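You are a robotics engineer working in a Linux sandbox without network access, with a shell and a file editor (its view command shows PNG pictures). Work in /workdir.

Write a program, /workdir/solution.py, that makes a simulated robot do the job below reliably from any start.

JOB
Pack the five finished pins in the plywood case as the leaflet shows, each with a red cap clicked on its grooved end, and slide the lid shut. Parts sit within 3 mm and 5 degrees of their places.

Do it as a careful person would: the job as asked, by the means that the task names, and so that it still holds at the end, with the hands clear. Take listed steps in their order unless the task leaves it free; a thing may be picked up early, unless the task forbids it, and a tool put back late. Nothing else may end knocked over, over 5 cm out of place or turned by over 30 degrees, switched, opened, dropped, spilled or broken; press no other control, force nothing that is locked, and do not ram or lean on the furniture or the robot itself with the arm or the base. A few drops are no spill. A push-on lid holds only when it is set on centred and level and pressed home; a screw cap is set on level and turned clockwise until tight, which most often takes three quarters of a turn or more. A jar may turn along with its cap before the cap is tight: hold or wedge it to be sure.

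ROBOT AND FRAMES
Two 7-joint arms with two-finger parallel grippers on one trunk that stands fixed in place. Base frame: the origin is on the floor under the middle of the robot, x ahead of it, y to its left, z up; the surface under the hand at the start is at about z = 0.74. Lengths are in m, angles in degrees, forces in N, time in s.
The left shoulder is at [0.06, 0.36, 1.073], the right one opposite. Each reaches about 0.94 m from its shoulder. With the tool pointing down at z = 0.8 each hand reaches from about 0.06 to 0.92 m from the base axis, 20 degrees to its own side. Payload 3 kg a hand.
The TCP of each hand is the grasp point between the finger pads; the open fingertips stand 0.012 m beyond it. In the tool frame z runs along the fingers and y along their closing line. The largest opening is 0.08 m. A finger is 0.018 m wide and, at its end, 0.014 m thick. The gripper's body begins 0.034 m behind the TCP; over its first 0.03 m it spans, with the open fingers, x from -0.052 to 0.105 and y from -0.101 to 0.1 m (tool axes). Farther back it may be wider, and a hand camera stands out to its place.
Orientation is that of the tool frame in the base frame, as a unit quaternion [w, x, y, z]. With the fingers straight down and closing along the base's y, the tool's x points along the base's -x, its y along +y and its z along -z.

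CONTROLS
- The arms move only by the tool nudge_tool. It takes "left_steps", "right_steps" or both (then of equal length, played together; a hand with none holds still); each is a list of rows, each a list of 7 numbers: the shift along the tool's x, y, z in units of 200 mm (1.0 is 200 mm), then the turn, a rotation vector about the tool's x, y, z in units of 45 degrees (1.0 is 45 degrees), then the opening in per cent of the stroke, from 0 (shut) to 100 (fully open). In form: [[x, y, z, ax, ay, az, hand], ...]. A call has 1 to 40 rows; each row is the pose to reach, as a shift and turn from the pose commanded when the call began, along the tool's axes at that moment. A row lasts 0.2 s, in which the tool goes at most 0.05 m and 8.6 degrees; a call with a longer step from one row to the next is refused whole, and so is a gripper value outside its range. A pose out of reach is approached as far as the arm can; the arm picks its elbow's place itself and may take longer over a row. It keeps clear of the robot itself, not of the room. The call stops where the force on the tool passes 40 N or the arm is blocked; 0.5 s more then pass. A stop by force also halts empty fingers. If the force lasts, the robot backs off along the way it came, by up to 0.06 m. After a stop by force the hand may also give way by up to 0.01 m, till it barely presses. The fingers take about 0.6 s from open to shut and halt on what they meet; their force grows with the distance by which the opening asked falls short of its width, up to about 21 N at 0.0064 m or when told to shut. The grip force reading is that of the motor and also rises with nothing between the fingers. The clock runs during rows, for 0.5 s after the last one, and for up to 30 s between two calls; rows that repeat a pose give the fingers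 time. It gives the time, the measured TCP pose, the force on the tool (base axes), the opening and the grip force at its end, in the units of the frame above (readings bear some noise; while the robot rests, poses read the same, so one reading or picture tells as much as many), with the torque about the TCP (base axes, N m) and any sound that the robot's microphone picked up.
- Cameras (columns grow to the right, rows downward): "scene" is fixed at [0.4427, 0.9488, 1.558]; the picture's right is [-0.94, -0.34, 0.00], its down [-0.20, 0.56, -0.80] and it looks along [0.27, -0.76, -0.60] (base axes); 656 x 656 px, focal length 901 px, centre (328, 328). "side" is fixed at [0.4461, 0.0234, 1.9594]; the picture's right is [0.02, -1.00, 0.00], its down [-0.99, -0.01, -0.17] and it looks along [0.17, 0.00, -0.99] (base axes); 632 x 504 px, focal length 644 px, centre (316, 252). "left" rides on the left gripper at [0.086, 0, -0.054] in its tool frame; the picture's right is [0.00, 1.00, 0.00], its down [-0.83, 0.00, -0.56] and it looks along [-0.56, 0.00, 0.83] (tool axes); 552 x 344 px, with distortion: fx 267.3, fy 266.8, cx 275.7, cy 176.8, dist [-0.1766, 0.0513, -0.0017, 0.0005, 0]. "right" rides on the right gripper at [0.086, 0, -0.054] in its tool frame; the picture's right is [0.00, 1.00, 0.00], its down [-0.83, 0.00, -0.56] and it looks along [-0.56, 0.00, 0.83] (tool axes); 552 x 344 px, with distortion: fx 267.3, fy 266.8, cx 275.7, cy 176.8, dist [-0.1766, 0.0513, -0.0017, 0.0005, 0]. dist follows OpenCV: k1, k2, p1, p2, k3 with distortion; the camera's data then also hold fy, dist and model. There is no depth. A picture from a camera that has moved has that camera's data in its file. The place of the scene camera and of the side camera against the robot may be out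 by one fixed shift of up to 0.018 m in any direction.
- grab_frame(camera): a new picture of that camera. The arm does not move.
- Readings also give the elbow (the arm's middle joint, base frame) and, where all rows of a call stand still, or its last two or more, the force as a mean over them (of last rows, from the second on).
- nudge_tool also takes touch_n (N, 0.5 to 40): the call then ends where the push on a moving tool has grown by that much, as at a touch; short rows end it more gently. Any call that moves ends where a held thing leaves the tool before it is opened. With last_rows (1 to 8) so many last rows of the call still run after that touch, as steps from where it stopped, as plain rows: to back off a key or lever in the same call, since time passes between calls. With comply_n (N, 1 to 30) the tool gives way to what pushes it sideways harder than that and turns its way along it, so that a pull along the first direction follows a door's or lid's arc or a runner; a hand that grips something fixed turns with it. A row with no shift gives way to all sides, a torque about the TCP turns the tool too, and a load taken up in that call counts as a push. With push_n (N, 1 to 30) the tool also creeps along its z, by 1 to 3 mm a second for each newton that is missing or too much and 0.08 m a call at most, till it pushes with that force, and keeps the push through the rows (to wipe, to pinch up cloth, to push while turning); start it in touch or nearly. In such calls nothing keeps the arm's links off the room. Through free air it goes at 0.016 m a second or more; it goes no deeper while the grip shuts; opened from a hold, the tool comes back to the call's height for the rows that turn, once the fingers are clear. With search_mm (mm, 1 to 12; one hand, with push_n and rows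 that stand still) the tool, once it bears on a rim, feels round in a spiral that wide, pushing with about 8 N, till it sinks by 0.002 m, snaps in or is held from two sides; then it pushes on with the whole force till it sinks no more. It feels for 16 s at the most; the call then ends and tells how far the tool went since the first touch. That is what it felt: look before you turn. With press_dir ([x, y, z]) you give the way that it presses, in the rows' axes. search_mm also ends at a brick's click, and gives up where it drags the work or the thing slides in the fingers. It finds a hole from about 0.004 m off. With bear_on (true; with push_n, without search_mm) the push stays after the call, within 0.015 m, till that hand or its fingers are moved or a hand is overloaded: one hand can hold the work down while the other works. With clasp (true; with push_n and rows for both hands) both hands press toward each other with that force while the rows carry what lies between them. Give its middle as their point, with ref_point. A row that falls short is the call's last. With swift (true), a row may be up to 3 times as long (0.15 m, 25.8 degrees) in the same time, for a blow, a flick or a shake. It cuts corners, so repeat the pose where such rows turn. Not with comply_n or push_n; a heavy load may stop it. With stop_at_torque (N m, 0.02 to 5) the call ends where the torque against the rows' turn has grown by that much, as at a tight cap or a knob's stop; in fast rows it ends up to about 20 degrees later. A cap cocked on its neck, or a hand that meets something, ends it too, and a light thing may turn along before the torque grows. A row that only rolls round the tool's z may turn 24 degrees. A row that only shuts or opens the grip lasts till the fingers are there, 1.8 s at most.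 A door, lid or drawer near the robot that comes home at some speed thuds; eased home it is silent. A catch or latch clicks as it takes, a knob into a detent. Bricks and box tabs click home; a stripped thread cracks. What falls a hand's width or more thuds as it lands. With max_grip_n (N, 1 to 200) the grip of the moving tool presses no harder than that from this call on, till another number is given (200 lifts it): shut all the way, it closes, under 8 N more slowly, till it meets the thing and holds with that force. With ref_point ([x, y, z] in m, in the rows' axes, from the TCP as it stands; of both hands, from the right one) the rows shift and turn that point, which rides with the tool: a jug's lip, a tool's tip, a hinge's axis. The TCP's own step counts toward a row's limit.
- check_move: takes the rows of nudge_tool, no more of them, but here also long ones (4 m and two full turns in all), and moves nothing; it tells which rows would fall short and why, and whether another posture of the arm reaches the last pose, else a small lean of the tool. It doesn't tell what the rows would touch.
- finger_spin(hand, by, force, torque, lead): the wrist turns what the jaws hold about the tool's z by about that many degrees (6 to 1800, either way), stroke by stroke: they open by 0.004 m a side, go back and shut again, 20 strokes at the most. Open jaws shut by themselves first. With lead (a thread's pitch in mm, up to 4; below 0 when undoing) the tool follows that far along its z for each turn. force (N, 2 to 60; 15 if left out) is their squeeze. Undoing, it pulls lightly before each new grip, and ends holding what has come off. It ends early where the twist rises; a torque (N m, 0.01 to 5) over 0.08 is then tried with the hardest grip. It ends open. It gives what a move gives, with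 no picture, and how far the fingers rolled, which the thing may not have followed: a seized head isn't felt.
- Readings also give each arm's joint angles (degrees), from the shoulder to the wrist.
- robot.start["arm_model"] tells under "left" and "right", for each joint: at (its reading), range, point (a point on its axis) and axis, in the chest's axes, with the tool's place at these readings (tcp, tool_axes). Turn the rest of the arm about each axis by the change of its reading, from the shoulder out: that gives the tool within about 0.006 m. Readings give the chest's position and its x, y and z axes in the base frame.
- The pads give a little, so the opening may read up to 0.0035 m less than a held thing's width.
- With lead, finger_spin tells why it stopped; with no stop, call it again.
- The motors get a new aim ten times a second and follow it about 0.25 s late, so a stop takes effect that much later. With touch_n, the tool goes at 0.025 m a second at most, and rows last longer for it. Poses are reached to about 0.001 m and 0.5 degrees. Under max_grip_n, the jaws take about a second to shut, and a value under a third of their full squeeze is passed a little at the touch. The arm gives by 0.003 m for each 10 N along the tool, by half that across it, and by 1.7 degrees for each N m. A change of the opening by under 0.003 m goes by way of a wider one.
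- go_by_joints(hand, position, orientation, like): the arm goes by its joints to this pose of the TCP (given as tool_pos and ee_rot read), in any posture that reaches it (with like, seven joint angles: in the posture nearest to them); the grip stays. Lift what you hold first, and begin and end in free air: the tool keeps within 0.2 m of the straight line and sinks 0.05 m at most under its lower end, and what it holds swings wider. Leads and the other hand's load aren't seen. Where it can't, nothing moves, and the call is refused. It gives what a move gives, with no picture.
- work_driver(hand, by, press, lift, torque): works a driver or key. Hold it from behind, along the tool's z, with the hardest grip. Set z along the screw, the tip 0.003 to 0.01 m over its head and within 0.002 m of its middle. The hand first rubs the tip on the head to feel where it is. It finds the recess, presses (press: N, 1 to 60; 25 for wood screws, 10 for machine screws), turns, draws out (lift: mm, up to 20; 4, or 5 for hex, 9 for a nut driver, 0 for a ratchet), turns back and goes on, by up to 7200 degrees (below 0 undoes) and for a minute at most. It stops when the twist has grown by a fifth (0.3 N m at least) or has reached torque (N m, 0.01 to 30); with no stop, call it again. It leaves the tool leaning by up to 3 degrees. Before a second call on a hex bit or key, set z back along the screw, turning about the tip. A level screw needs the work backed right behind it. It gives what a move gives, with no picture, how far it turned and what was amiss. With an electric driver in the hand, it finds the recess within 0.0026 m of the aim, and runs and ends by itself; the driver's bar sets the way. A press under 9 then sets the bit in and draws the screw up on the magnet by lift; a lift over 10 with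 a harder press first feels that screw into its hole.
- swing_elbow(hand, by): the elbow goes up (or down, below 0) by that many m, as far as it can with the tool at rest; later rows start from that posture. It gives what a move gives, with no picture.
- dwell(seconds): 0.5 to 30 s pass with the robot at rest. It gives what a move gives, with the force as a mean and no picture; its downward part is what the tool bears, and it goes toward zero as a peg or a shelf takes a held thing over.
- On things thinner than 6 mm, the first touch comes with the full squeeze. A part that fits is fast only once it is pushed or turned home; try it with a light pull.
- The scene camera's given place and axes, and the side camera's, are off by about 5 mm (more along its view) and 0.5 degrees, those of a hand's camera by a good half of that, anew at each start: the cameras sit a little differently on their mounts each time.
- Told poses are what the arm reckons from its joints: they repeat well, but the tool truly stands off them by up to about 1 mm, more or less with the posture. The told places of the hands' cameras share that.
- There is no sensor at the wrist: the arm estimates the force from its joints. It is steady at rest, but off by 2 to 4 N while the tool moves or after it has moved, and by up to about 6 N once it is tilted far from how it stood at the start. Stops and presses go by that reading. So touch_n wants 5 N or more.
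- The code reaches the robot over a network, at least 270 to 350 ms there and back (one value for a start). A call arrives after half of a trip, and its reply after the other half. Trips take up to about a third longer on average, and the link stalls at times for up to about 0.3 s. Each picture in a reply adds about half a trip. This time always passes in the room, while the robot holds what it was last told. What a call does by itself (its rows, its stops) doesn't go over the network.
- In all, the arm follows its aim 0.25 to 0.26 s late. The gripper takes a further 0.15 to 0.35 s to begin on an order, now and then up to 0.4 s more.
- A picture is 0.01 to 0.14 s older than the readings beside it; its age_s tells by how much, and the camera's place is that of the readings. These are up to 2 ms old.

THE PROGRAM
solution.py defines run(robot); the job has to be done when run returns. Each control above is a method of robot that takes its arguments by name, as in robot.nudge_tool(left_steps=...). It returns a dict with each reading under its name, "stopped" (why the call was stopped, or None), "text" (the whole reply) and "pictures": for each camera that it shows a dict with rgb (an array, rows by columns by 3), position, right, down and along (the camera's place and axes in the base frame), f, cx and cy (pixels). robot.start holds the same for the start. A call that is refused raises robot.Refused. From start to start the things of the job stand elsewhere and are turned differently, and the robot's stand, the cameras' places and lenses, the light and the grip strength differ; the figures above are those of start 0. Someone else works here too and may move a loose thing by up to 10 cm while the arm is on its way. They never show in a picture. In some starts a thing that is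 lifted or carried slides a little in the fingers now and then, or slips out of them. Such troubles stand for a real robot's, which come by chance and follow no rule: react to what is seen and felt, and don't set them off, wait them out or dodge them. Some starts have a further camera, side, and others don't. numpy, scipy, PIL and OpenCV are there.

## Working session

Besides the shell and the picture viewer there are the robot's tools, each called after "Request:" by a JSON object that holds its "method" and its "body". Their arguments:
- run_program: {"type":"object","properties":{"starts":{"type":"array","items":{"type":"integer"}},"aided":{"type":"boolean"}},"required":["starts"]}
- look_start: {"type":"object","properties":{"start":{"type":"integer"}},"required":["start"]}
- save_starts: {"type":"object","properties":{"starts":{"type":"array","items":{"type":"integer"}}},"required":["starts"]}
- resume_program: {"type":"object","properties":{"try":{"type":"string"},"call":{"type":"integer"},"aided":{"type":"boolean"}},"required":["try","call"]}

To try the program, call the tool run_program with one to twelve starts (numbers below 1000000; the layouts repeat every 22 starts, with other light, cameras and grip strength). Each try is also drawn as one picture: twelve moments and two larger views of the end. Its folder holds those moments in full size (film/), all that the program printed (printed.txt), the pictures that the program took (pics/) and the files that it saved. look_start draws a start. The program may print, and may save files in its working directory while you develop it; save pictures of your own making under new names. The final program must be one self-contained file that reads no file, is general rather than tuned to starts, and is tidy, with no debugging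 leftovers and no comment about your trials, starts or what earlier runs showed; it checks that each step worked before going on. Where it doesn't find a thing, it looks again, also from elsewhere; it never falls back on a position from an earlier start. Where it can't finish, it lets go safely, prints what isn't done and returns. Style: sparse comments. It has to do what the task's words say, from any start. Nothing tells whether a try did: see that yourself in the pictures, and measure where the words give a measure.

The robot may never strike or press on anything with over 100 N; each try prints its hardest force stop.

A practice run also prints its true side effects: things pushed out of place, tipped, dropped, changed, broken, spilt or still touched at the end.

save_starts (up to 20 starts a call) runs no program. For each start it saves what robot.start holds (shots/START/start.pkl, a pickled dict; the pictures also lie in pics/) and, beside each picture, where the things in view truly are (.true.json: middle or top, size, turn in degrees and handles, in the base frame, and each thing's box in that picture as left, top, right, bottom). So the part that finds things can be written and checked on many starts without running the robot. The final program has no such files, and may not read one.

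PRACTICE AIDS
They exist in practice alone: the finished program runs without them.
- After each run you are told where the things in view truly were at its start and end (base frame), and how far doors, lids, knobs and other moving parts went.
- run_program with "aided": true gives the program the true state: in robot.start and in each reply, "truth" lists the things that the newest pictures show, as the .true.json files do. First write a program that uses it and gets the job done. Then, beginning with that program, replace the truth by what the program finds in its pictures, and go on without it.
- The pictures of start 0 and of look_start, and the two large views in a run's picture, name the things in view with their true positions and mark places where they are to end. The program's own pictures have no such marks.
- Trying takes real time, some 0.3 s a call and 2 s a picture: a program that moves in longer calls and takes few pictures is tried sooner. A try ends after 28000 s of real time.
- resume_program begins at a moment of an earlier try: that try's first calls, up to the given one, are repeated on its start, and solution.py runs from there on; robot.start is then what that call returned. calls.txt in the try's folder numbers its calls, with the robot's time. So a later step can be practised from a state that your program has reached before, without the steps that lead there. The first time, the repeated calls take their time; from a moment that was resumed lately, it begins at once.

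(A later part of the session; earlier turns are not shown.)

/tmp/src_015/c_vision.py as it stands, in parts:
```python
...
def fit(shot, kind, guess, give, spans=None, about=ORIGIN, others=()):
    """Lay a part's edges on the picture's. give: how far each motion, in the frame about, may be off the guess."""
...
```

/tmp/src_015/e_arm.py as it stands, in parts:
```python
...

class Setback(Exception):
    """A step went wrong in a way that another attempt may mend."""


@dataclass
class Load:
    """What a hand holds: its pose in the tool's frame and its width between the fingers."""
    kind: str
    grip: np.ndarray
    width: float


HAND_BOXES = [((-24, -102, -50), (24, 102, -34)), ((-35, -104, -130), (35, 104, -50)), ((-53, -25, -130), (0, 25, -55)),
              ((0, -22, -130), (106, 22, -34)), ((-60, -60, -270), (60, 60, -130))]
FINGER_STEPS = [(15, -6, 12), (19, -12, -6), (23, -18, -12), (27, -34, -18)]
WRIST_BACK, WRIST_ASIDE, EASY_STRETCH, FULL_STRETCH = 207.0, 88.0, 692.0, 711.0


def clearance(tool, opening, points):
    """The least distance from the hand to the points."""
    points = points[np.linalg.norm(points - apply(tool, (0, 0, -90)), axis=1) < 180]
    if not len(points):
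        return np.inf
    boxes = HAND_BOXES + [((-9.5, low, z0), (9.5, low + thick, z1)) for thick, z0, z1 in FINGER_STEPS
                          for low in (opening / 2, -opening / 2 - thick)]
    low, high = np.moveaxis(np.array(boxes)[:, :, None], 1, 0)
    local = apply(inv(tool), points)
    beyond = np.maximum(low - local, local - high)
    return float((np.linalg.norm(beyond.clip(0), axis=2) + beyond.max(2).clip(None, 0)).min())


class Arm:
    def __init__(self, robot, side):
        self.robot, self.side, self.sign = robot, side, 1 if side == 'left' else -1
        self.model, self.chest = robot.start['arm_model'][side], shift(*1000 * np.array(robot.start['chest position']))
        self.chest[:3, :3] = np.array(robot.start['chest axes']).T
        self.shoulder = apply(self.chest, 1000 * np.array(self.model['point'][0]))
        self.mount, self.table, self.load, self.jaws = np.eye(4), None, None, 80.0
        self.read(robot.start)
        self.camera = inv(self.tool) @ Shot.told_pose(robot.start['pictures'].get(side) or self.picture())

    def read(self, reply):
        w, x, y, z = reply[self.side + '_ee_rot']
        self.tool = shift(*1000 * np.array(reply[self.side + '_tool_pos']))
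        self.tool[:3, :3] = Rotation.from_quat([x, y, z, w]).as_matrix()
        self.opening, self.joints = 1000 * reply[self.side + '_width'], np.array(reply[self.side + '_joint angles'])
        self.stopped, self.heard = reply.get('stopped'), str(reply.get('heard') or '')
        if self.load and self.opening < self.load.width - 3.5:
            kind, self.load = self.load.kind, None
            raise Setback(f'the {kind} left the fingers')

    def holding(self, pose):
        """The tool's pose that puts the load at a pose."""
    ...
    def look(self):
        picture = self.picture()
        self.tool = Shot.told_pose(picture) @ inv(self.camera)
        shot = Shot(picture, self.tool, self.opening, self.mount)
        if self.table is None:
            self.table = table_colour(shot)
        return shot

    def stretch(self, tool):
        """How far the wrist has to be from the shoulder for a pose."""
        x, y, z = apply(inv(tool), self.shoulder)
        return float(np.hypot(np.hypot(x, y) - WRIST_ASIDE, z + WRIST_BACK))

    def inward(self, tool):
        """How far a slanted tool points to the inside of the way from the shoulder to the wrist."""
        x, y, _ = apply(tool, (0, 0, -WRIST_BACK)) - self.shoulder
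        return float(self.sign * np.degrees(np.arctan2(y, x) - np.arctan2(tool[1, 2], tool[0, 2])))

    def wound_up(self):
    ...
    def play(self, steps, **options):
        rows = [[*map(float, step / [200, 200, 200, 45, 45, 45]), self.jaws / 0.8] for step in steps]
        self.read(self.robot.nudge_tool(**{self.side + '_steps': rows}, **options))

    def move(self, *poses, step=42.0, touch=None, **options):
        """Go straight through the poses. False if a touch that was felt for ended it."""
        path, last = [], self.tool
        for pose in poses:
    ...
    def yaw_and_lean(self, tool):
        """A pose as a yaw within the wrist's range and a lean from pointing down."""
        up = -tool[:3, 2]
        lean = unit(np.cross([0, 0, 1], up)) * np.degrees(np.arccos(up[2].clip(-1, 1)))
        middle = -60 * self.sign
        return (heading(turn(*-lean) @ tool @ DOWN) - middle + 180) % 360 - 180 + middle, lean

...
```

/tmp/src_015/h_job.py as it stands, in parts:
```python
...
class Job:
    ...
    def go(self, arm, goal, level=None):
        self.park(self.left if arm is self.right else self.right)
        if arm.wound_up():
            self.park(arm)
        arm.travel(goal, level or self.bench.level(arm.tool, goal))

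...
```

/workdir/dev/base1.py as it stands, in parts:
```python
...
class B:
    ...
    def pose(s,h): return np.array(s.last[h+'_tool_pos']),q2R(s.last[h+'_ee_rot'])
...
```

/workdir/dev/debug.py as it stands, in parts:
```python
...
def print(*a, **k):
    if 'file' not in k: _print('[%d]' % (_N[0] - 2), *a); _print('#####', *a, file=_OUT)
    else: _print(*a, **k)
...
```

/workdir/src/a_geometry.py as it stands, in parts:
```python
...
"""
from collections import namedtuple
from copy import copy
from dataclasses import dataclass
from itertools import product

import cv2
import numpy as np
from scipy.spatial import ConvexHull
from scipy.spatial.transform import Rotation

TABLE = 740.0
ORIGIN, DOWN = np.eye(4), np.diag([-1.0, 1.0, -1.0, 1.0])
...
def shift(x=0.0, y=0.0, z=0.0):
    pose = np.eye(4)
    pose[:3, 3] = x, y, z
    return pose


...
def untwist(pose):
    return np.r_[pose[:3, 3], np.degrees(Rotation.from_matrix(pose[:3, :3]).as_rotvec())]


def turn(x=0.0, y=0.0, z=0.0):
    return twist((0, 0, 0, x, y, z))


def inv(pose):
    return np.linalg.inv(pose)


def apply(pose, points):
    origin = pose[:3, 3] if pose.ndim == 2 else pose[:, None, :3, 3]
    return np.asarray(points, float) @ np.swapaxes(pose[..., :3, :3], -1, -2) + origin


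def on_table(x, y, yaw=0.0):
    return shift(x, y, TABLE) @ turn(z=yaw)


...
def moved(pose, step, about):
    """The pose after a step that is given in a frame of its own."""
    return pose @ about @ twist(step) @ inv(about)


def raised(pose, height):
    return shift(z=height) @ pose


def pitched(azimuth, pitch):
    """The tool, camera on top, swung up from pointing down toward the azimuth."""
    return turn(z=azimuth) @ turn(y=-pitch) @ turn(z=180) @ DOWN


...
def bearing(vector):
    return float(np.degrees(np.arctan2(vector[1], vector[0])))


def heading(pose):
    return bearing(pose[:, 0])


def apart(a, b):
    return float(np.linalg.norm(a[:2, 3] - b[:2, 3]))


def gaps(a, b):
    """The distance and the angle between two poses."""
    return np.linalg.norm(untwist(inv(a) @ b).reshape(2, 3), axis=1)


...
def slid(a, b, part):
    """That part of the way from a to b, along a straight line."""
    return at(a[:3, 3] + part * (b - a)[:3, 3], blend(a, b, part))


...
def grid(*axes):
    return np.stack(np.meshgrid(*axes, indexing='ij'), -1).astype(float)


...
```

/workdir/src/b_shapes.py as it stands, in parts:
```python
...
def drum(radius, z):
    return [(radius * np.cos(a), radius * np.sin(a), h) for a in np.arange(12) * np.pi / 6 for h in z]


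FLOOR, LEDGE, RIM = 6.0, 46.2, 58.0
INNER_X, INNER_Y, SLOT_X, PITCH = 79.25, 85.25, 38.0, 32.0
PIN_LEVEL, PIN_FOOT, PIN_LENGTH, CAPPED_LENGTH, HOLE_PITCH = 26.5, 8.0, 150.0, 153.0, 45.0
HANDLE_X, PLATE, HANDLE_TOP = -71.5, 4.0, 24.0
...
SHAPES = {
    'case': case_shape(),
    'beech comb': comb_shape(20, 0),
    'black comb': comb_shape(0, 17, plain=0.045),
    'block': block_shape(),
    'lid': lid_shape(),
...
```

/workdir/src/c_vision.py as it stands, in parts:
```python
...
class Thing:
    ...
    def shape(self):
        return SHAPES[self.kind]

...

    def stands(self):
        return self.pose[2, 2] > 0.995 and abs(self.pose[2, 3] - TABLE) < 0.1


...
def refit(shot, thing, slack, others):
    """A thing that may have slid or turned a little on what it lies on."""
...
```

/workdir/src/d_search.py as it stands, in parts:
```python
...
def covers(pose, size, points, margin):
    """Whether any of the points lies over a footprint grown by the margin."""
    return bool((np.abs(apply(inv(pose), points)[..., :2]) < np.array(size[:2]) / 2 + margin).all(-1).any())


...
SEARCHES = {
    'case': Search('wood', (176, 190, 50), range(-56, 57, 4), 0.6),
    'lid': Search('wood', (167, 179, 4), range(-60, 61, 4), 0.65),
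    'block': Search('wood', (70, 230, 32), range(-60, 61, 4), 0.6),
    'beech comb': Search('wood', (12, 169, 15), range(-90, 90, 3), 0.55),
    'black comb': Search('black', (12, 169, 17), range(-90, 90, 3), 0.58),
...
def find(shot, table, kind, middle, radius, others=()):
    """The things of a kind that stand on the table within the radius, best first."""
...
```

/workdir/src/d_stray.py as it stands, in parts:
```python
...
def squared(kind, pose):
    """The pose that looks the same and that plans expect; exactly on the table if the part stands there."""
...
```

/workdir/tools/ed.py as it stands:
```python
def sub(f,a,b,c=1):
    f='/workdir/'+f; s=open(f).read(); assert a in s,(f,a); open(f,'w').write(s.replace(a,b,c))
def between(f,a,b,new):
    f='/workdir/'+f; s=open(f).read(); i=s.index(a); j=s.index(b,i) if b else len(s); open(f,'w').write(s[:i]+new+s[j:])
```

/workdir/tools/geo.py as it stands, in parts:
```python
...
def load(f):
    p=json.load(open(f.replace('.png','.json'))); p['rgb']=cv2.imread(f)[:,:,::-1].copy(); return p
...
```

View /workdir/runs/015_start2/film.png

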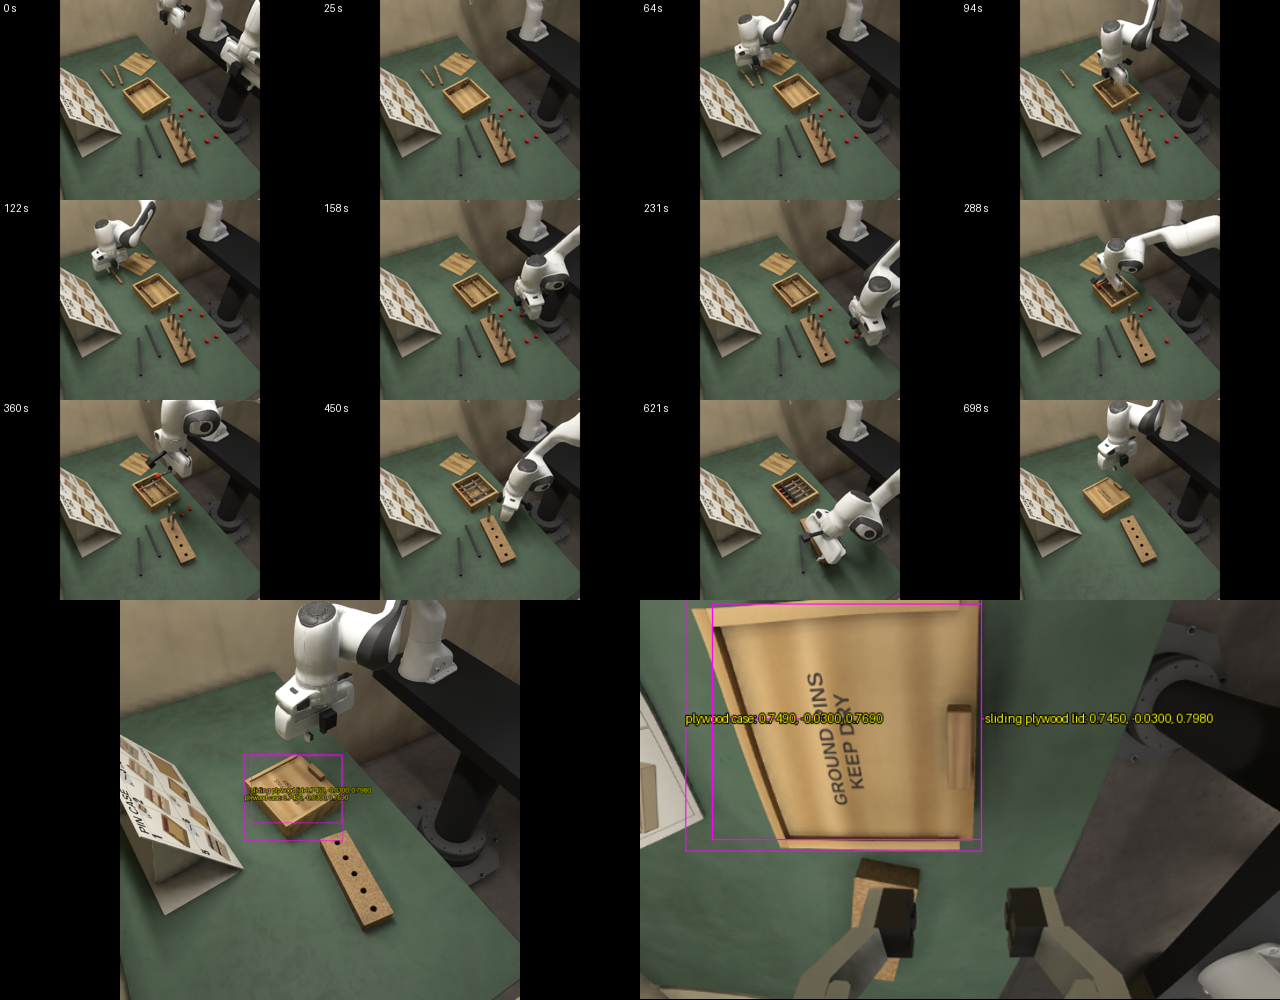

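```bash
cd /workdir && cat runs/015_start2/printed.txt | head; ls start0 start0/pics; python3 -c "
import json
for o in json.load(open('shots/0/pics/000_side.true.json')) if isinstance(json.load(open('shots/0/pics/000_side.true.json')),list) else [json.load(open('shots/0/pics/000_side.true.json'))]: print(str(o)[:400])
" | head -30
```

```text
[254] Setback: the black comb does not go down in its slot.
start0:
pics

start0/pics:
000_left.json
000_left.png
000_right.json
000_right.png
000_scene.json
000_scene.png
000_side.json
000_side.png
{'time_s': 0.0, 'things': [{'name': 'plywood case', 'centre': [0.792, -0.037, 0.769], 'size': [0.19, 0.176, 0.058], 'yaw': -96.0, 'tilt': 0, 'foot_top_z': [0.74, 0.798], 'box': [293, 118, 404, 226]}, {'name': 'beech comb', 'centre': [0.912, -0.25, 0.75], 'size': [0.169, 0.012, 0.02], 'yaw': -95.0, 'tilt': 0, 'foot_top_z': [0.74, 0.76], 'box': [412, 109, 500, 126]}, {'name': 'black comb', 'centre':
```

View /workdir/start0/pics/000_side.png

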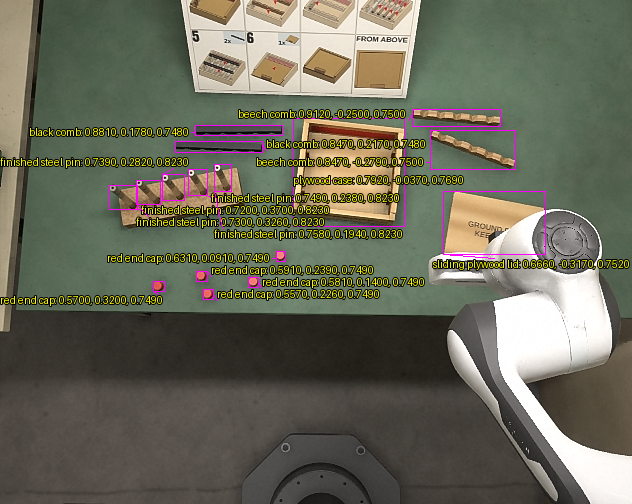

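View /workdir/start0/pics/000_scene.png

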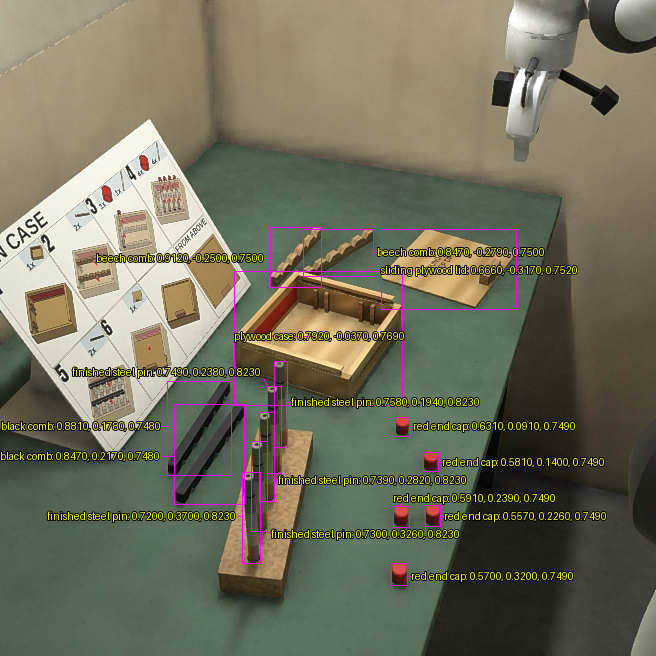

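```bash
cd /workdir && ./py - <<'EOF'
from ed import *
sub('src/a_geometry.py','''from collections import namedtuple
from copy import copy
''','''from collections import Counter, namedtuple
from contextlib import suppress
from copy import copy
''')
between('src/e_arm.py','class Setback','class Arm:','''class Setback(Exception):
    """A step went wrong in a way that another attempt may mend; it may put a thing's place in doubt."""

    def __init__(self, reason, doubted=None):
        super().__init__(reason)
        self.doubted = doubted


class Impasse(Exception):
    """The job cannot go on."""


@dataclass
class Load:
    """What a hand holds: its pose in the tool's frame, its width, and the hand's angle from its top."""
    kind: str
    grip: np.ndarray
    width: float
    side: float = 0.0

    def from_top(self):
        return abs(self.side) < 15


HAND_BOXES = [((-24, -102, -50), (24, 102, -34)), ((-35, -104, -130), (35, 104, -50)), ((-53, -25, -130), (0, 25, -55)),
              ((0, -22, -130), (106, 22, -34)), ((-60, -60, -270), (60, 60, -130))]
FINGER_STEPS = [(15, -6, 12), (19, -12, -6), (23, -18, -12), (27, -34, -18)]
WRIST_BACK, WRIST_ASIDE, EASY_STRETCH, FULL_STRETCH = 207.0, 88.0, 692.0, 711.0


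def hand_boxes(opening):
    return np.array(HAND_BOXES + [((-9.5, low, z0), (9.5, low + thick, z1)) for thick, z0, z1 in FINGER_STEPS
                                  for low in (opening / 2, -opening / 2 - thick)])


def clearance(tool, opening, points):
    """The least distance from the hand to the points."""
    points = points[np.linalg.norm(points - apply(tool, (0, 0, -90)), axis=1) < 180]
    if not len(points):
        return np.inf
    low, high = np.moveaxis(hand_boxes(opening)[:, :, None], 1, 0)
    local = apply(inv(tool), points)
    beyond = np.maximum(low - local, local - high)
    return float((np.linalg.norm(beyond.clip(0), axis=2) + beyond.max(2).clip(None, 0)).min())


def over_table(tool, opening):
    """The height of the hand's lowest point."""
    return tool[2, 3] - TABLE + (hand_boxes(opening) * tool[2, :3]).min(1).sum(1).min()


''')
sub('src/e_arm.py','''        self.mount, self.table, self.load, self.jaws = np.eye(4), None, None, 80.0
''','''        self.mount, self.table, self.load, self.jaws = ORIGIN, None, None, 80.0
''')
sub('src/e_arm.py','''            kind, self.load = self.load.kind, None
            raise Setback(f'the {kind} left the fingers')

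''','''            fallen, self.load = self.held(), None
            raise Setback(f'the {fallen.kind} left the fingers', fallen)

    def held(self):
        return Thing(self.load.kind, self.tool @ self.load.grip)

''')
sub('src/e_arm.py','''        x, y, _ = apply(tool, (0, 0, -WRIST_BACK)) - self.shoulder
        return float(self.sign * np.degrees(np.arctan2(y, x) - np.arctan2(tool[1, 2], tool[0, 2])))
''','''        return self.sign * (self.outward(tool) - bearing(tool[:, 2]))

    def outward(self, tool):
        return bearing(apply(tool, (0, 0, -WRIST_BACK)) - self.shoulder)

    def reaches(self, tool, stretch=EASY_STRETCH + 6):
        if tool[2, 2] > -0.55 or self.stretch(tool) > stretch or tool[2, 2] > -0.8 and abs(self.inward(tool)) > 45:
            return False
        return -195 < self.sign * (self.yaw_and_lean(tool)[0] - self.outward(tool)) < 105
''')
sub('src/e_arm.py','''        self.read(self.robot.nudge_tool(**{self.side + '_steps': rows}, **options))
''','''        try:
            self.read(self.robot.nudge_tool(**{self.side + '_steps': rows}, **options))
        except self.robot.Refused as refusal:
            raise Setback(f'the {self.side} arm refused a move ({refusal})') from None
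''')
EOF
cat > src/f_bench.py <<'EOF'
# ---------------------------------------------------------------- what is where

def pin_seat(y):
    return shift(-76, y, PIN_LEVEL) @ turn(y=90) @ turn(z=180)


KIT = {'case': 1, 'block': 1, 'lid': 1, 'beech comb': 2, 'black comb': 2, 'cap': 5, 'capped pin': 5}
HOLES, NOTCHES = HOLE_PITCH * np.arange(2, -3, -1), PITCH * np.array([2, -2, 1, -1, 0])
SEATS = {'beech comb': FLOOR, 'black comb': 27.0}
# The parts in the leaflet's order, with their poses in the case's frame.
SEATING = [*[Thing('beech comb', shift(x, 0, SEATS['beech comb'])) for x in (SLOT_X, -SLOT_X)],
           *[Thing('capped pin', pin_seat(y)) for y in NOTCHES],
           *[Thing('black comb', shift(x, 0, SEATS['black comb'])) for x in (SLOT_X, -SLOT_X)],
           Thing('lid', shift(INNER_X - 83.5, 0, LEDGE))]
# How a packed part is fitted, and how far it may seem off its seat: along and about its own axes.
Check = namedtuple('Check', 'give spans limits least')
COMB_CHECK = Check((0.3, 0.7, 6, 4, 0.5, 0.2), (0, 0, 8, 6, 0, 0), (3, 3, 2.2, 2.2, 5, 5), 0.55)
CHECKS = {'beech comb': COMB_CHECK, 'black comb': COMB_CHECK,
          'capped pin': Check((1, 2, 4, 1, 1, 0), (0, 0, 5, 0, 0, 0), (2.5, 2.5, 4.5, 3, 3, 9), 0.65),
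          'lid': Check((6, 1, 1, 0.5, 0.5, 0.5), (8, 0, 0, 0, 0, 0), (2.5, 3, 3, 3, 3, 3), 0.65)}


class Bench:
    """The loose things, the pins left in the block and the parts packed in the case."""

    def __init__(self):
        self.loose, self.packed, self.drawn, self.capped = [], [], 0, False

    def all(self, kind):
        return [thing for thing in self.loose if thing.kind == kind]

    def one(self, kind):
        return self.all(kind)[0]

    def todo(self):
        return [part for part in SEATING if part not in self.packed]

    def hole(self, number):
        return self.one('block').pose @ shift(0, HOLES[number], PIN_FOOT)

    def pins(self):
        return [Thing('capped pin' if self.capped and k == self.drawn else 'pin', self.hole(k))
                for k in range(self.drawn, len(HOLES)) if self.all('block')]

    def around(self, thing=None):
        contents = [Thing(part.kind, case.pose @ part.pose) for case in self.all('case') for part in self.packed if part is not thing]
        return [other for other in self.loose if other is not thing] + self.pins() + contents

    def cloud(self, thing=None):
        return np.concatenate([np.zeros((0, 3))] + [other.cloud() for other in self.around(thing)])

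    def level(self, start, end):
        """A height at which a hand clears everything between two poses."""
        points = self.cloud()
        way = np.linspace(start[:2, 3], end[:2, 3], 12)
        near = np.linalg.norm(points[:, None, :2] - way, axis=2).min(1) < 150
        return points[near, 2].max(initial=TABLE) + 60

    def missing(self, kind):
        """How many of a kind are not accounted for, with both hands empty."""
        in_use = {'cap': self.drawn + self.capped, 'capped pin': len(HOLES) - self.drawn}.get(kind, 0)
        return KIT[kind] - in_use - sum(thing.kind == kind for thing in self.loose + self.packed)

    def collect(self, shot, table, kinds):
        for kind in filter(self.missing, kinds):
            self.loose += find(shot, table, kind, (740, shot.pose[1, 3] / 2), 380, self.around())[:self.missing(kind)]

    def confirm(self, arm, thing, slack=4.0, shot=None):
        """Correct a thing's place by a picture; a Setback if it is not there or thereabouts."""
        shot, least = shot or arm.look(), SEARCHES[thing.kind].least
        held = [arm.held()] if arm.load else []
        seen = [refit(shot, thing, slack, self.around(thing) + held)]
        if seen[0].score < least + 0.15 and thing.stands():
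            seen += find(shot, arm.table, thing.kind, thing.pose[:2, 3], 120, [t for t in self.loose if t is not thing])[:1]
        best = max(seen, key=lambda found: found.score)
        if best.score < least:
            raise Setback(f'the {thing.kind} is not where it was', thing)
        thing.pose = best.pose

    def offset(self, shots, part):
        """How far a part is seen off its seat in the case; far off if it is not seen there."""
        check, seat, middle = CHECKS[part.kind], self.one('case').pose @ part.pose, part.shape.middle
        seen = fit(shots, part.kind, seat, check.give, check.spans, middle, self.around(part))
        return untwist(inv(seat @ middle) @ seen.pose @ middle) if seen.score > check.least else np.full(6, np.inf)

    def sits(self, shots, part):
        return bool(np.all(np.abs(self.offset(shots, part)) < CHECKS[part.kind].limits))

    def claim(self, shots, kind):
        """Enter a missing part that is seen in its seat, back in its hole or on its pin. False if there is none."""
        for part in self.todo()[:1]:
            if part.kind == kind and self.sits(shots, part):
                self.packed.append(part)
                return True
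        if kind == 'capped pin' and not self.capped:
            pin = fit(shots, kind, self.hole(self.drawn - 1), (1, 1, 1, 1.5, 1.5, 0), (0, 0, 0, 2, 2, 0), others=self.around())
            if pin.score > 0.7:
                self.drawn, self.capped = self.drawn - 1, True
                return True
        if kind == 'cap' and self.pins() and not self.capped:
            home = self.hole(self.drawn) @ shift(z=CAPPED_LENGTH - 18)
            cap = fit(shots, kind, home @ shift(z=7), (2, 2, 6, 3, 3, 0), (2, 2, 8, 0, 0, 0), others=self.loose)
            if cap.score > SEARCHES[kind].least:
                self.capped = bool(cap.pose[2, 3] < home[2, 3] + 1.5)
                self.loose += [] if self.capped else [Thing(kind, squared(kind, cap.pose))]
                return True
        return False


EOF
grep -n "standing" src/[a-e]*.py
```

```text
(no output)
```

```bash
cd /workdir && cat > src/g_plans.py <<'EOF'
# ---------------------------------------------------------------- plans

Hold = namedtuple('Hold', 'cost tool opening load')
Grasp = namedtuple('Grasp', 'merit arm thing hold')
HOOK_DEPTH, HOOK_GAP = 6.5, 2.5
PIN_GRIP = shift(z=7) @ turn(y=90) @ shift(z=-82)
BY_END = 1.5 * PITCH


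def across(arm, x, y, z):
    """The tool pointing down, closing along x, with its camera on the arm's own side."""
    return shift(x, y, z) @ turn(z=-90 * arm.sign) @ DOWN


def comb_load(arm, kind, offset=PITCH / 2, side=0):
    shape = SHAPES[kind]
    width, height = shape.size[[2, 0] if side % 180 else [0, 2]]
    return Load(kind, inv(shape.middle @ turn(y=side) @ across(arm, 0, offset * arm.sign, height / 2 + 2)), width, side)


def holds(arm, kind):
    """Ways to hold a thing, with the open tool's pose in its frame."""
    if kind == 'cap':
        for yaw, side, opening in product(range(-180, 180, 15), (0, 12, -12, *range(30, 331, 15)), (38, 27)):
            tool = shift(z=9) @ turn(z=yaw) @ turn(y=side) @ DOWN @ shift(z=-8)
            cost = abs(yaw + 15) / 60 + abs(side) / 3 if side < 15 else 15 + side / 5
            yield Hold(cost + 2 * (opening < 30), tool, opening, Load(kind, inv(tool), 17.0, side))
    elif kind == 'capped pin':
        for flip, slide, pitch, roll, opening in product((0, 180), (0, 7, 14), (0, 12, -12), range(-27, 28, 9), (34, 24, 19)):
            grip = shift(z=7) @ turn(y=pitch) @ turn(z=flip) @ shift(x=slide, z=-7) @ PIN_GRIP
            cost = flip / 90 + slide / 10 + abs(pitch) / 3 + abs(roll) / 6 + (34 - opening) / 5
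            yield Hold(cost, turn(z=roll) @ inv(grip), opening, Load(kind, grip, 12.0))
    elif kind in SEATS:
        for side, offset in product((0, 90, -90, 180), (PITCH / 2, BY_END, -PITCH / 2)):
            load = comb_load(arm, kind, offset, side)
            cost = 15 + 15 * (offset != BY_END) if side else abs(offset - PITCH / 2) / 6
            for flip, lean, wider in product((0, 180), (0, 4, -4, 8, -8), (20, 9)):
                tool = turn(z=flip) @ inv(load.grip) @ moved(ORIGIN, (0, 0, 0, lean, 0, 0), shift(z=8))
                yield Hold(cost + abs(lean) / 3 + 2 * (wider < 10), tool, load.width + wider, load)
    else:
        x, z, opening, width = {'case': (-83.6, 48, 32, 8.75), 'lid': (HANDLE_X, 20, 40, 16.0)}[kind]
        yield Hold(0, across(arm, x, 0, z), opening, Load(kind, inv(across(arm, x, 0, z)), width))


def best_grasp(arm, thing, obstacles, shunned=()):
    """The roomiest grasp in reach, or None. Tool poses that have failed are shunned."""
    best = None
    for hold in sorted(holds(arm, thing.kind), key=lambda hold: hold.cost):
        if best and 10 - hold.cost <= best.merit:
            break
        tool = thing.pose @ hold.tool
        if abs(tool[2, 1]) > 0.5 or not arm.reaches(tool) or over_table(tool, hold.opening) < 0.5:
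            continue
        room = min(clearance(tool @ shift(z=-back), hold.opening, obstacles) for back in (0, 20))
        merit = min(room, 10) - hold.cost - 6 * sum(np.all(gaps(tool, pose) < 8) for pose in shunned)
        if room > 1 and (not best or merit > best.merit):
            best = Grasp(merit, arm, thing, hold)
    return best


def pin_release(y):
    """Where a pin is let go. By the walls the hand leans inward, and the pin rolls down the notch."""
    outer = np.sign(y) * (abs(y) > 1.5 * PITCH)
    return shift(0, -3.5 * outer, 2 + 2 * abs(outer)) @ pin_seat(y) @ turn(z=18 * outer)


def work_tools(left, right):
    """The poses, in the case's frame, that ask most of each arm."""
    return ([(left, pin_release(y) @ inv(PIN_GRIP)) for y in NOTCHES[:4]]
            + [(arm, shift(SLOT_X, 0, SEATS[kind]) @ inv(comb_load(arm, kind).grip))
               for arm, kind in ((left, 'black comb'), (right, 'beech comb'))])


def workable(bench, tools, pose, slack=0.0):
    if abs(heading(pose)) > 25 + slack or any(arm.stretch(pose @ tool) > EASY_STRETCH - 4 + slack for arm, tool in tools):
        return False
    pins = np.concatenate([np.zeros((0, 3))] + [pin.cloud() for pin in bench.pins()])
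    return all(clearance(pose @ tool, 16, pins) >= 14 - slack for _, tool in tools)


def in_the_way(things, start, end):
    """The things that hinder the case's slide or would be boxed in by it."""
    size, way = SHAPES['case'].size, [slid(start, end, part) for part in (0.2, 0.4, 0.6, 0.8)]
    return [thing for thing in things if any(covers(pose, size, thing.cloud(), 6) for pose in way)
            or covers(end, size, thing.cloud(), 42 if thing.kind == 'cap' else 10)]


def work_place(bench, tools):
    """Where both arms reach all of the case, and the things that have to make way."""
    case, best = bench.one('case'), (1e4, None, None)
    others = [thing for thing in bench.loose if thing is not case]
    places = [on_table(*place) for place in product(range(630, 731, 10), range(-120, 61, 10), range(-24, 25, 6))]
    efforts = [np.abs(untwist(inv(pose) @ case.pose)) @ [0.25, 0.5, 0, 0, 0, 1.5] for pose in places]
    for effort, pose in sorted(zip(efforts, places), key=lambda pair: pair[0]):
        if effort < best[0] and workable(bench, tools, pose):
            blockers = in_the_way(others, case.pose, pose)
            cost = effort + sum({'block': 1e4, 'lid': 200}.get(thing.kind, 60) for thing in blockers)
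            best = min(best, (cost, pose, blockers), key=lambda plan: plan[0])
    if best[1] is None:
        raise Setback('there is no room for the case within reach')
    return best[1:]


def attitudes(arm):
    """Orientations of the tool for putting its load down, with their costs: level, and right side up if it can."""
    for azimuth, pitch in product(range(-180, 180, 15), (0, 12, -12, 30, 42, 54)):
        tool = pitched(azimuth, pitch)
        pose = tool @ arm.load.grip
        if arm.load.kind == 'cap':
            cost = 8 * np.degrees(np.arccos(pose[2, 2].clip(-1, 1))) + (0 if arm.load.from_top() else 2 * abs(azimuth))
        else:
            along = pose[:, 2 if arm.load.kind == 'capped pin' else 1]
            cost = 600 * abs(along[2]) + abs(bearing(along) % 180 - 90) * (1 if arm.load.kind != 'capped pin' else 0.3)
        yield cost + abs(pitch), tool


def free_spot(bench, arm, case_goal):
    """The tool's pose that leaves its load out of the case's way, where it can be taken again."""
    kind, start = arm.load.kind, bench.one('case').pose
    obstacles = np.r_[bench.cloud(), Thing('case', case_goal).cloud()]
    spots = grid(range(560, 831, 15), range(-60 if kind == 'cap' else -480, 481, 15)).reshape(-1, 2)
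    gap = np.linalg.norm(spots[:, None] - obstacles[:, :2], axis=2).min(1)
    plans = [(cost + np.linalg.norm(spot - arm.tool[:2, 3]) + 12 * max(0.0, 45 - room), spot, tool)
             for cost, tool in sorted(attitudes(arm), key=lambda pair: pair[0])[:20] for spot, room in zip(spots, gap) if room > 22]
    for margin in (30, 15):
        for _, spot, tool in sorted(plans, key=lambda plan: plan[0]):
            part = Thing(kind, tool @ arm.load.grip)
            tool = shift(*spot - part.middle()[:2, 3], TABLE - part.cloud()[:, 2].min()) @ tool
            tool = raised(tool, max(0.0, 1 - over_table(tool, arm.load.width + 10)))
            part.pose = tool @ arm.load.grip
            if not arm.reaches(tool, EASY_STRETCH) or tool[2, 2] > -0.8 and spot[0] > 610 or part.cloud()[:, 0].min() < 545:
                continue
            near = obstacles[np.linalg.norm(obstacles[:, :2] - spot, axis=1) < 160]
            if (np.linalg.norm(part.cloud()[:, None, :2] - near[:, :2], axis=2).min(initial=99) > margin
                    and not in_the_way([part], start, case_goal) and clearance(tool, 38, obstacles) > 5):
                return tool
    raise Setback(f'there is no room for the {kind}')


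def meeting(giver, taker):
    """The two tools' poses and the taker's load for passing a comb on, a quarter turn nearer to a hold from the top."""
    kind, plans = giver.load.kind, []
    for yaw, side, flip in product((0, 180), (0, 90, -90), (0, 180)):
        giving = turn(x=-45 * giver.sign) @ turn(z=yaw) @ DOWN
        giving = shift(*np.array([580, 0, TABLE + 190]) - (giving @ giver.load.grip)[:3, 3]) @ giving
        load = comb_load(taker, kind, BY_END, side)
        taking = giving @ giver.load.grip @ turn(z=flip) @ inv(load.grip)
        if taking[2, 2] < -0.5 and taking[1, 2] * giver.sign > 0.5 and apart(giving, taking) > BY_END:
            plans.append((abs(side), giving, taking, load))
    return min(plans, key=lambda plan: plan[0])[1:]


def footing(bar):
    """The frame on the table under a comb or a lying pin, with y along it."""
    along = bar.pose[:, 2 if bar.kind == 'capped pin' else 1]
    return on_table(*bar.middle()[:2, 3], bearing(along) % 180 - 90)


def hook(bar, along, skew, pitch, gap=0.0):
    """Open fingers swung forward, their tips behind a bar's top edge; with a skew, only the farther one."""
    back, _, top = apply(inv(footing(bar)), bar.cloud()).max(0) if bar.kind in SEATS else (5, 0, 11)
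    edge = footing(bar) @ shift(back + gap, along, top)
    return edge @ pitched(skew, pitch) @ shift(9, -40 * np.sign(skew), HOOK_DEPTH / np.cos(np.radians(pitch)) - 12)


def best_hook(arm, bar, obstacles):
    """The easiest hook. At a pitch over 42 degrees the wrist would come down on things."""
    spots = (-12, 12, -48, 48) if bar.kind == 'beech comb' else (0, -12, 12, -28, 28, -48, 48)
    ways = [*product((0, -16, 16, -28, 28), [0], (30, 36, 42)), *product(spots, (-20, 20, -28, 28, -36, 36), (36, 42))]
    plans = []
    for along, skew, pitch in ways:
        tool = hook(bar, along, skew, pitch, HOOK_GAP)
        if arm.stretch(tool) <= FULL_STRETCH and arm.inward(tool) < 27 and clearance(tool, 80, obstacles) > 0.5:
            strain = max(0.0, arm.stretch(tool) - EASY_STRETCH) ** 2 / 8 + max(0.0, arm.inward(tool) - 10)
            plans.append((strain + abs(along) * (0.7 if skew else 0.15) + abs(skew) / 3 + pitch / 10, along, skew, pitch))
    if not plans:
        raise Setback(f'the {bar.kind} is out of reach', bar)
    return min(plans)[1:]


def dragged(bar, move):
    """A bar after a move that is given in its footing."""
    return Thing(bar.kind, footing(bar) @ move @ inv(footing(bar)) @ bar.pose)


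def rake_goal(arm, bar, along, obstacles):
    """The move that brings a bar to a near place on the robot's side where it can be grasped."""
    foot, best = footing(bar), (-np.inf, None)
    for x, y, yaw in product(range(10, 161, 5), (0, -20, 20), (0, -8, 8, -16, 16)):
        cost = x / 15 + abs(y) / 20 + abs(yaw) / 10
        if max(abs(y), abs(yaw)) > x / 3 or (8 if bar.stands() else -7) - cost < best[0]:
            continue
        move = inv(foot) @ shift(-x, y) @ foot @ turn(z=yaw)
        there = dragged(bar, move)
        if covers(foot @ move, (12, 169), obstacles, 4) or clearance(hook(there, along, 0, 30), 80, obstacles) <= 3:
            continue
        grasp = best_grasp(arm, Thing(bar.kind, shift(x=4) @ there.pose), obstacles)
        if grasp and grasp.merit - cost > best[0] and best_grasp(arm, there, obstacles):
            best = (grasp.merit - cost, move)
    if best[1] is None:
        raise Setback(f'there is no room for the {bar.kind} within reach', bar)
    return best[1]


EOF
```

```text
(no output)
```

```bash
cd /workdir && ./py - <<'EOF'
from ed import *
sub('src/a_geometry.py','from itertools import product\n','from functools import lru_cache\nfrom itertools import product\n')
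sub('src/a_geometry.py','import ConvexHull\n','import ConvexHull, cKDTree\n')
sub('src/g_plans.py','''def best_grasp(arm''','''@lru_cache(None)
def ranked_holds(arm, kind):
    return sorted(holds(arm, kind), key=lambda hold: hold.cost)


def best_grasp(arm''')
sub('src/g_plans.py','for hold in sorted(holds(arm, thing.kind), key=lambda hold: hold.cost):','for hold in ranked_holds(arm, thing.kind):')
between('src/g_plans.py','def attitudes','def meeting','''def attitudes(load):
    """Orientations of the tool for putting a load down, with their costs: level, and right side up if it can."""
    for azimuth, pitch in product(range(-180, 180, 15), (0, 12, -12, 30, 42, 54)):
        tool = pitched(azimuth, pitch)
        pose = tool @ load.grip
        if load.kind == 'cap':
            cost = 20 * np.degrees(np.arccos(pose[2, 2].clip(-1, 1))) + (0 if load.from_top() else 2 * abs(azimuth))
        elif load.kind == 'capped pin':
            cost = 900 * abs(pose[2, 2]) + 90 * abs(pose[1, 2])
        else:
            cost = 900 * abs(pose[2, 1]) + (abs(heading(pose)) if load.kind == 'lid' else 60 * abs(pose[0, 1]))
        yield cost + abs(pitch), tool


def free_spot(bench, arm, case_goal):
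    """The tool's pose that leaves its load out of the case's way, where it can be taken again."""
    load, obstacles = arm.load, np.r_[bench.cloud(), Thing('case', case_goal).cloud()]
    taken = cKDTree(obstacles[:, :2])
    spots = grid(range(560, 831, 15), range(-60 if load.kind == 'cap' else -480, 481, 15)).reshape(-1, 2)
    plans = [(cost + np.linalg.norm(spot - arm.tool[:2, 3]) + 12 * max(0.0, 45 - room), spot, tool)
             for cost, tool in sorted(attitudes(load), key=lambda pair: pair[0])[:24]
             for spot, room in zip(spots, taken.query(spots)[0]) if room > 22]
    for margin, (_, spot, tool) in product((30, 15), sorted(plans, key=lambda plan: plan[0])):
        part = Thing(load.kind, tool @ load.grip)
        tool = shift(*spot - part.middle()[:2, 3], TABLE - part.lowest()) @ tool
        tool = raised(tool, max(0.0, 1 - over_table(tool, load.width + 10)))
        part.pose = tool @ load.grip
        if (part.cloud()[:, 0].min() > 545 and taken.query(part.cloud()[:, :2])[0].min() > margin
                and (tool[2, 2] < -0.8 or spot[0] < 610) and arm.reaches(tool, EASY_STRETCH)
                and not in_the_way([part], bench.one('case').pose, case_goal) and clearance(tool, 38, obstacles) > 5):
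            return tool
    raise Setback(f'there is no room for the {load.kind}')


''')
sub('src/g_plans.py','or (8 if bar.stands() else -7) - cost < best[0]','or 10 - cost < best[0]')
sub('src/c_vision.py','''    def stands(self):''','''    def lowest(self):
        points = np.concatenate([self.shape.cloud, *[drum(r, [z]) for profile in self.shape.turned for r, z in profile]])
        return min(apply(self.pose, points)[:, 2].min(), self.pose[2, 3] if self.kind == 'lid' else np.inf)

    def stands(self):''')
EOF
./py - <<'EOF'
from dev import *
for k,s in SHAPES.items(): print(k,len(s.cloud),s.cloud.min(0),s.cloud.max(0))
EOF
```

```text
case 642 [-88. -95.   6.] [88. 95. 58.]
beech comb 363 [ -6.  -84.5   0. ] [ 6.  84.5 20. ]
black comb 309 [ -6.  -84.5   0. ] [ 6.  84.5 17. ]
block 184 [ -35. -115.   32.] [ 35. 115.  32.]
lid 344 [-83.5 -89.5   4. ] [83.5 89.5 24. ]
cap 27 [-7.  -7.   0.5] [ 7.   7.  17.5]
pin 64 [-5. -5.  1.] [  5.   5. 149.]
capped pin 91 [-8.3 -8.3  1. ] [  8.3   8.3 151. ]
```

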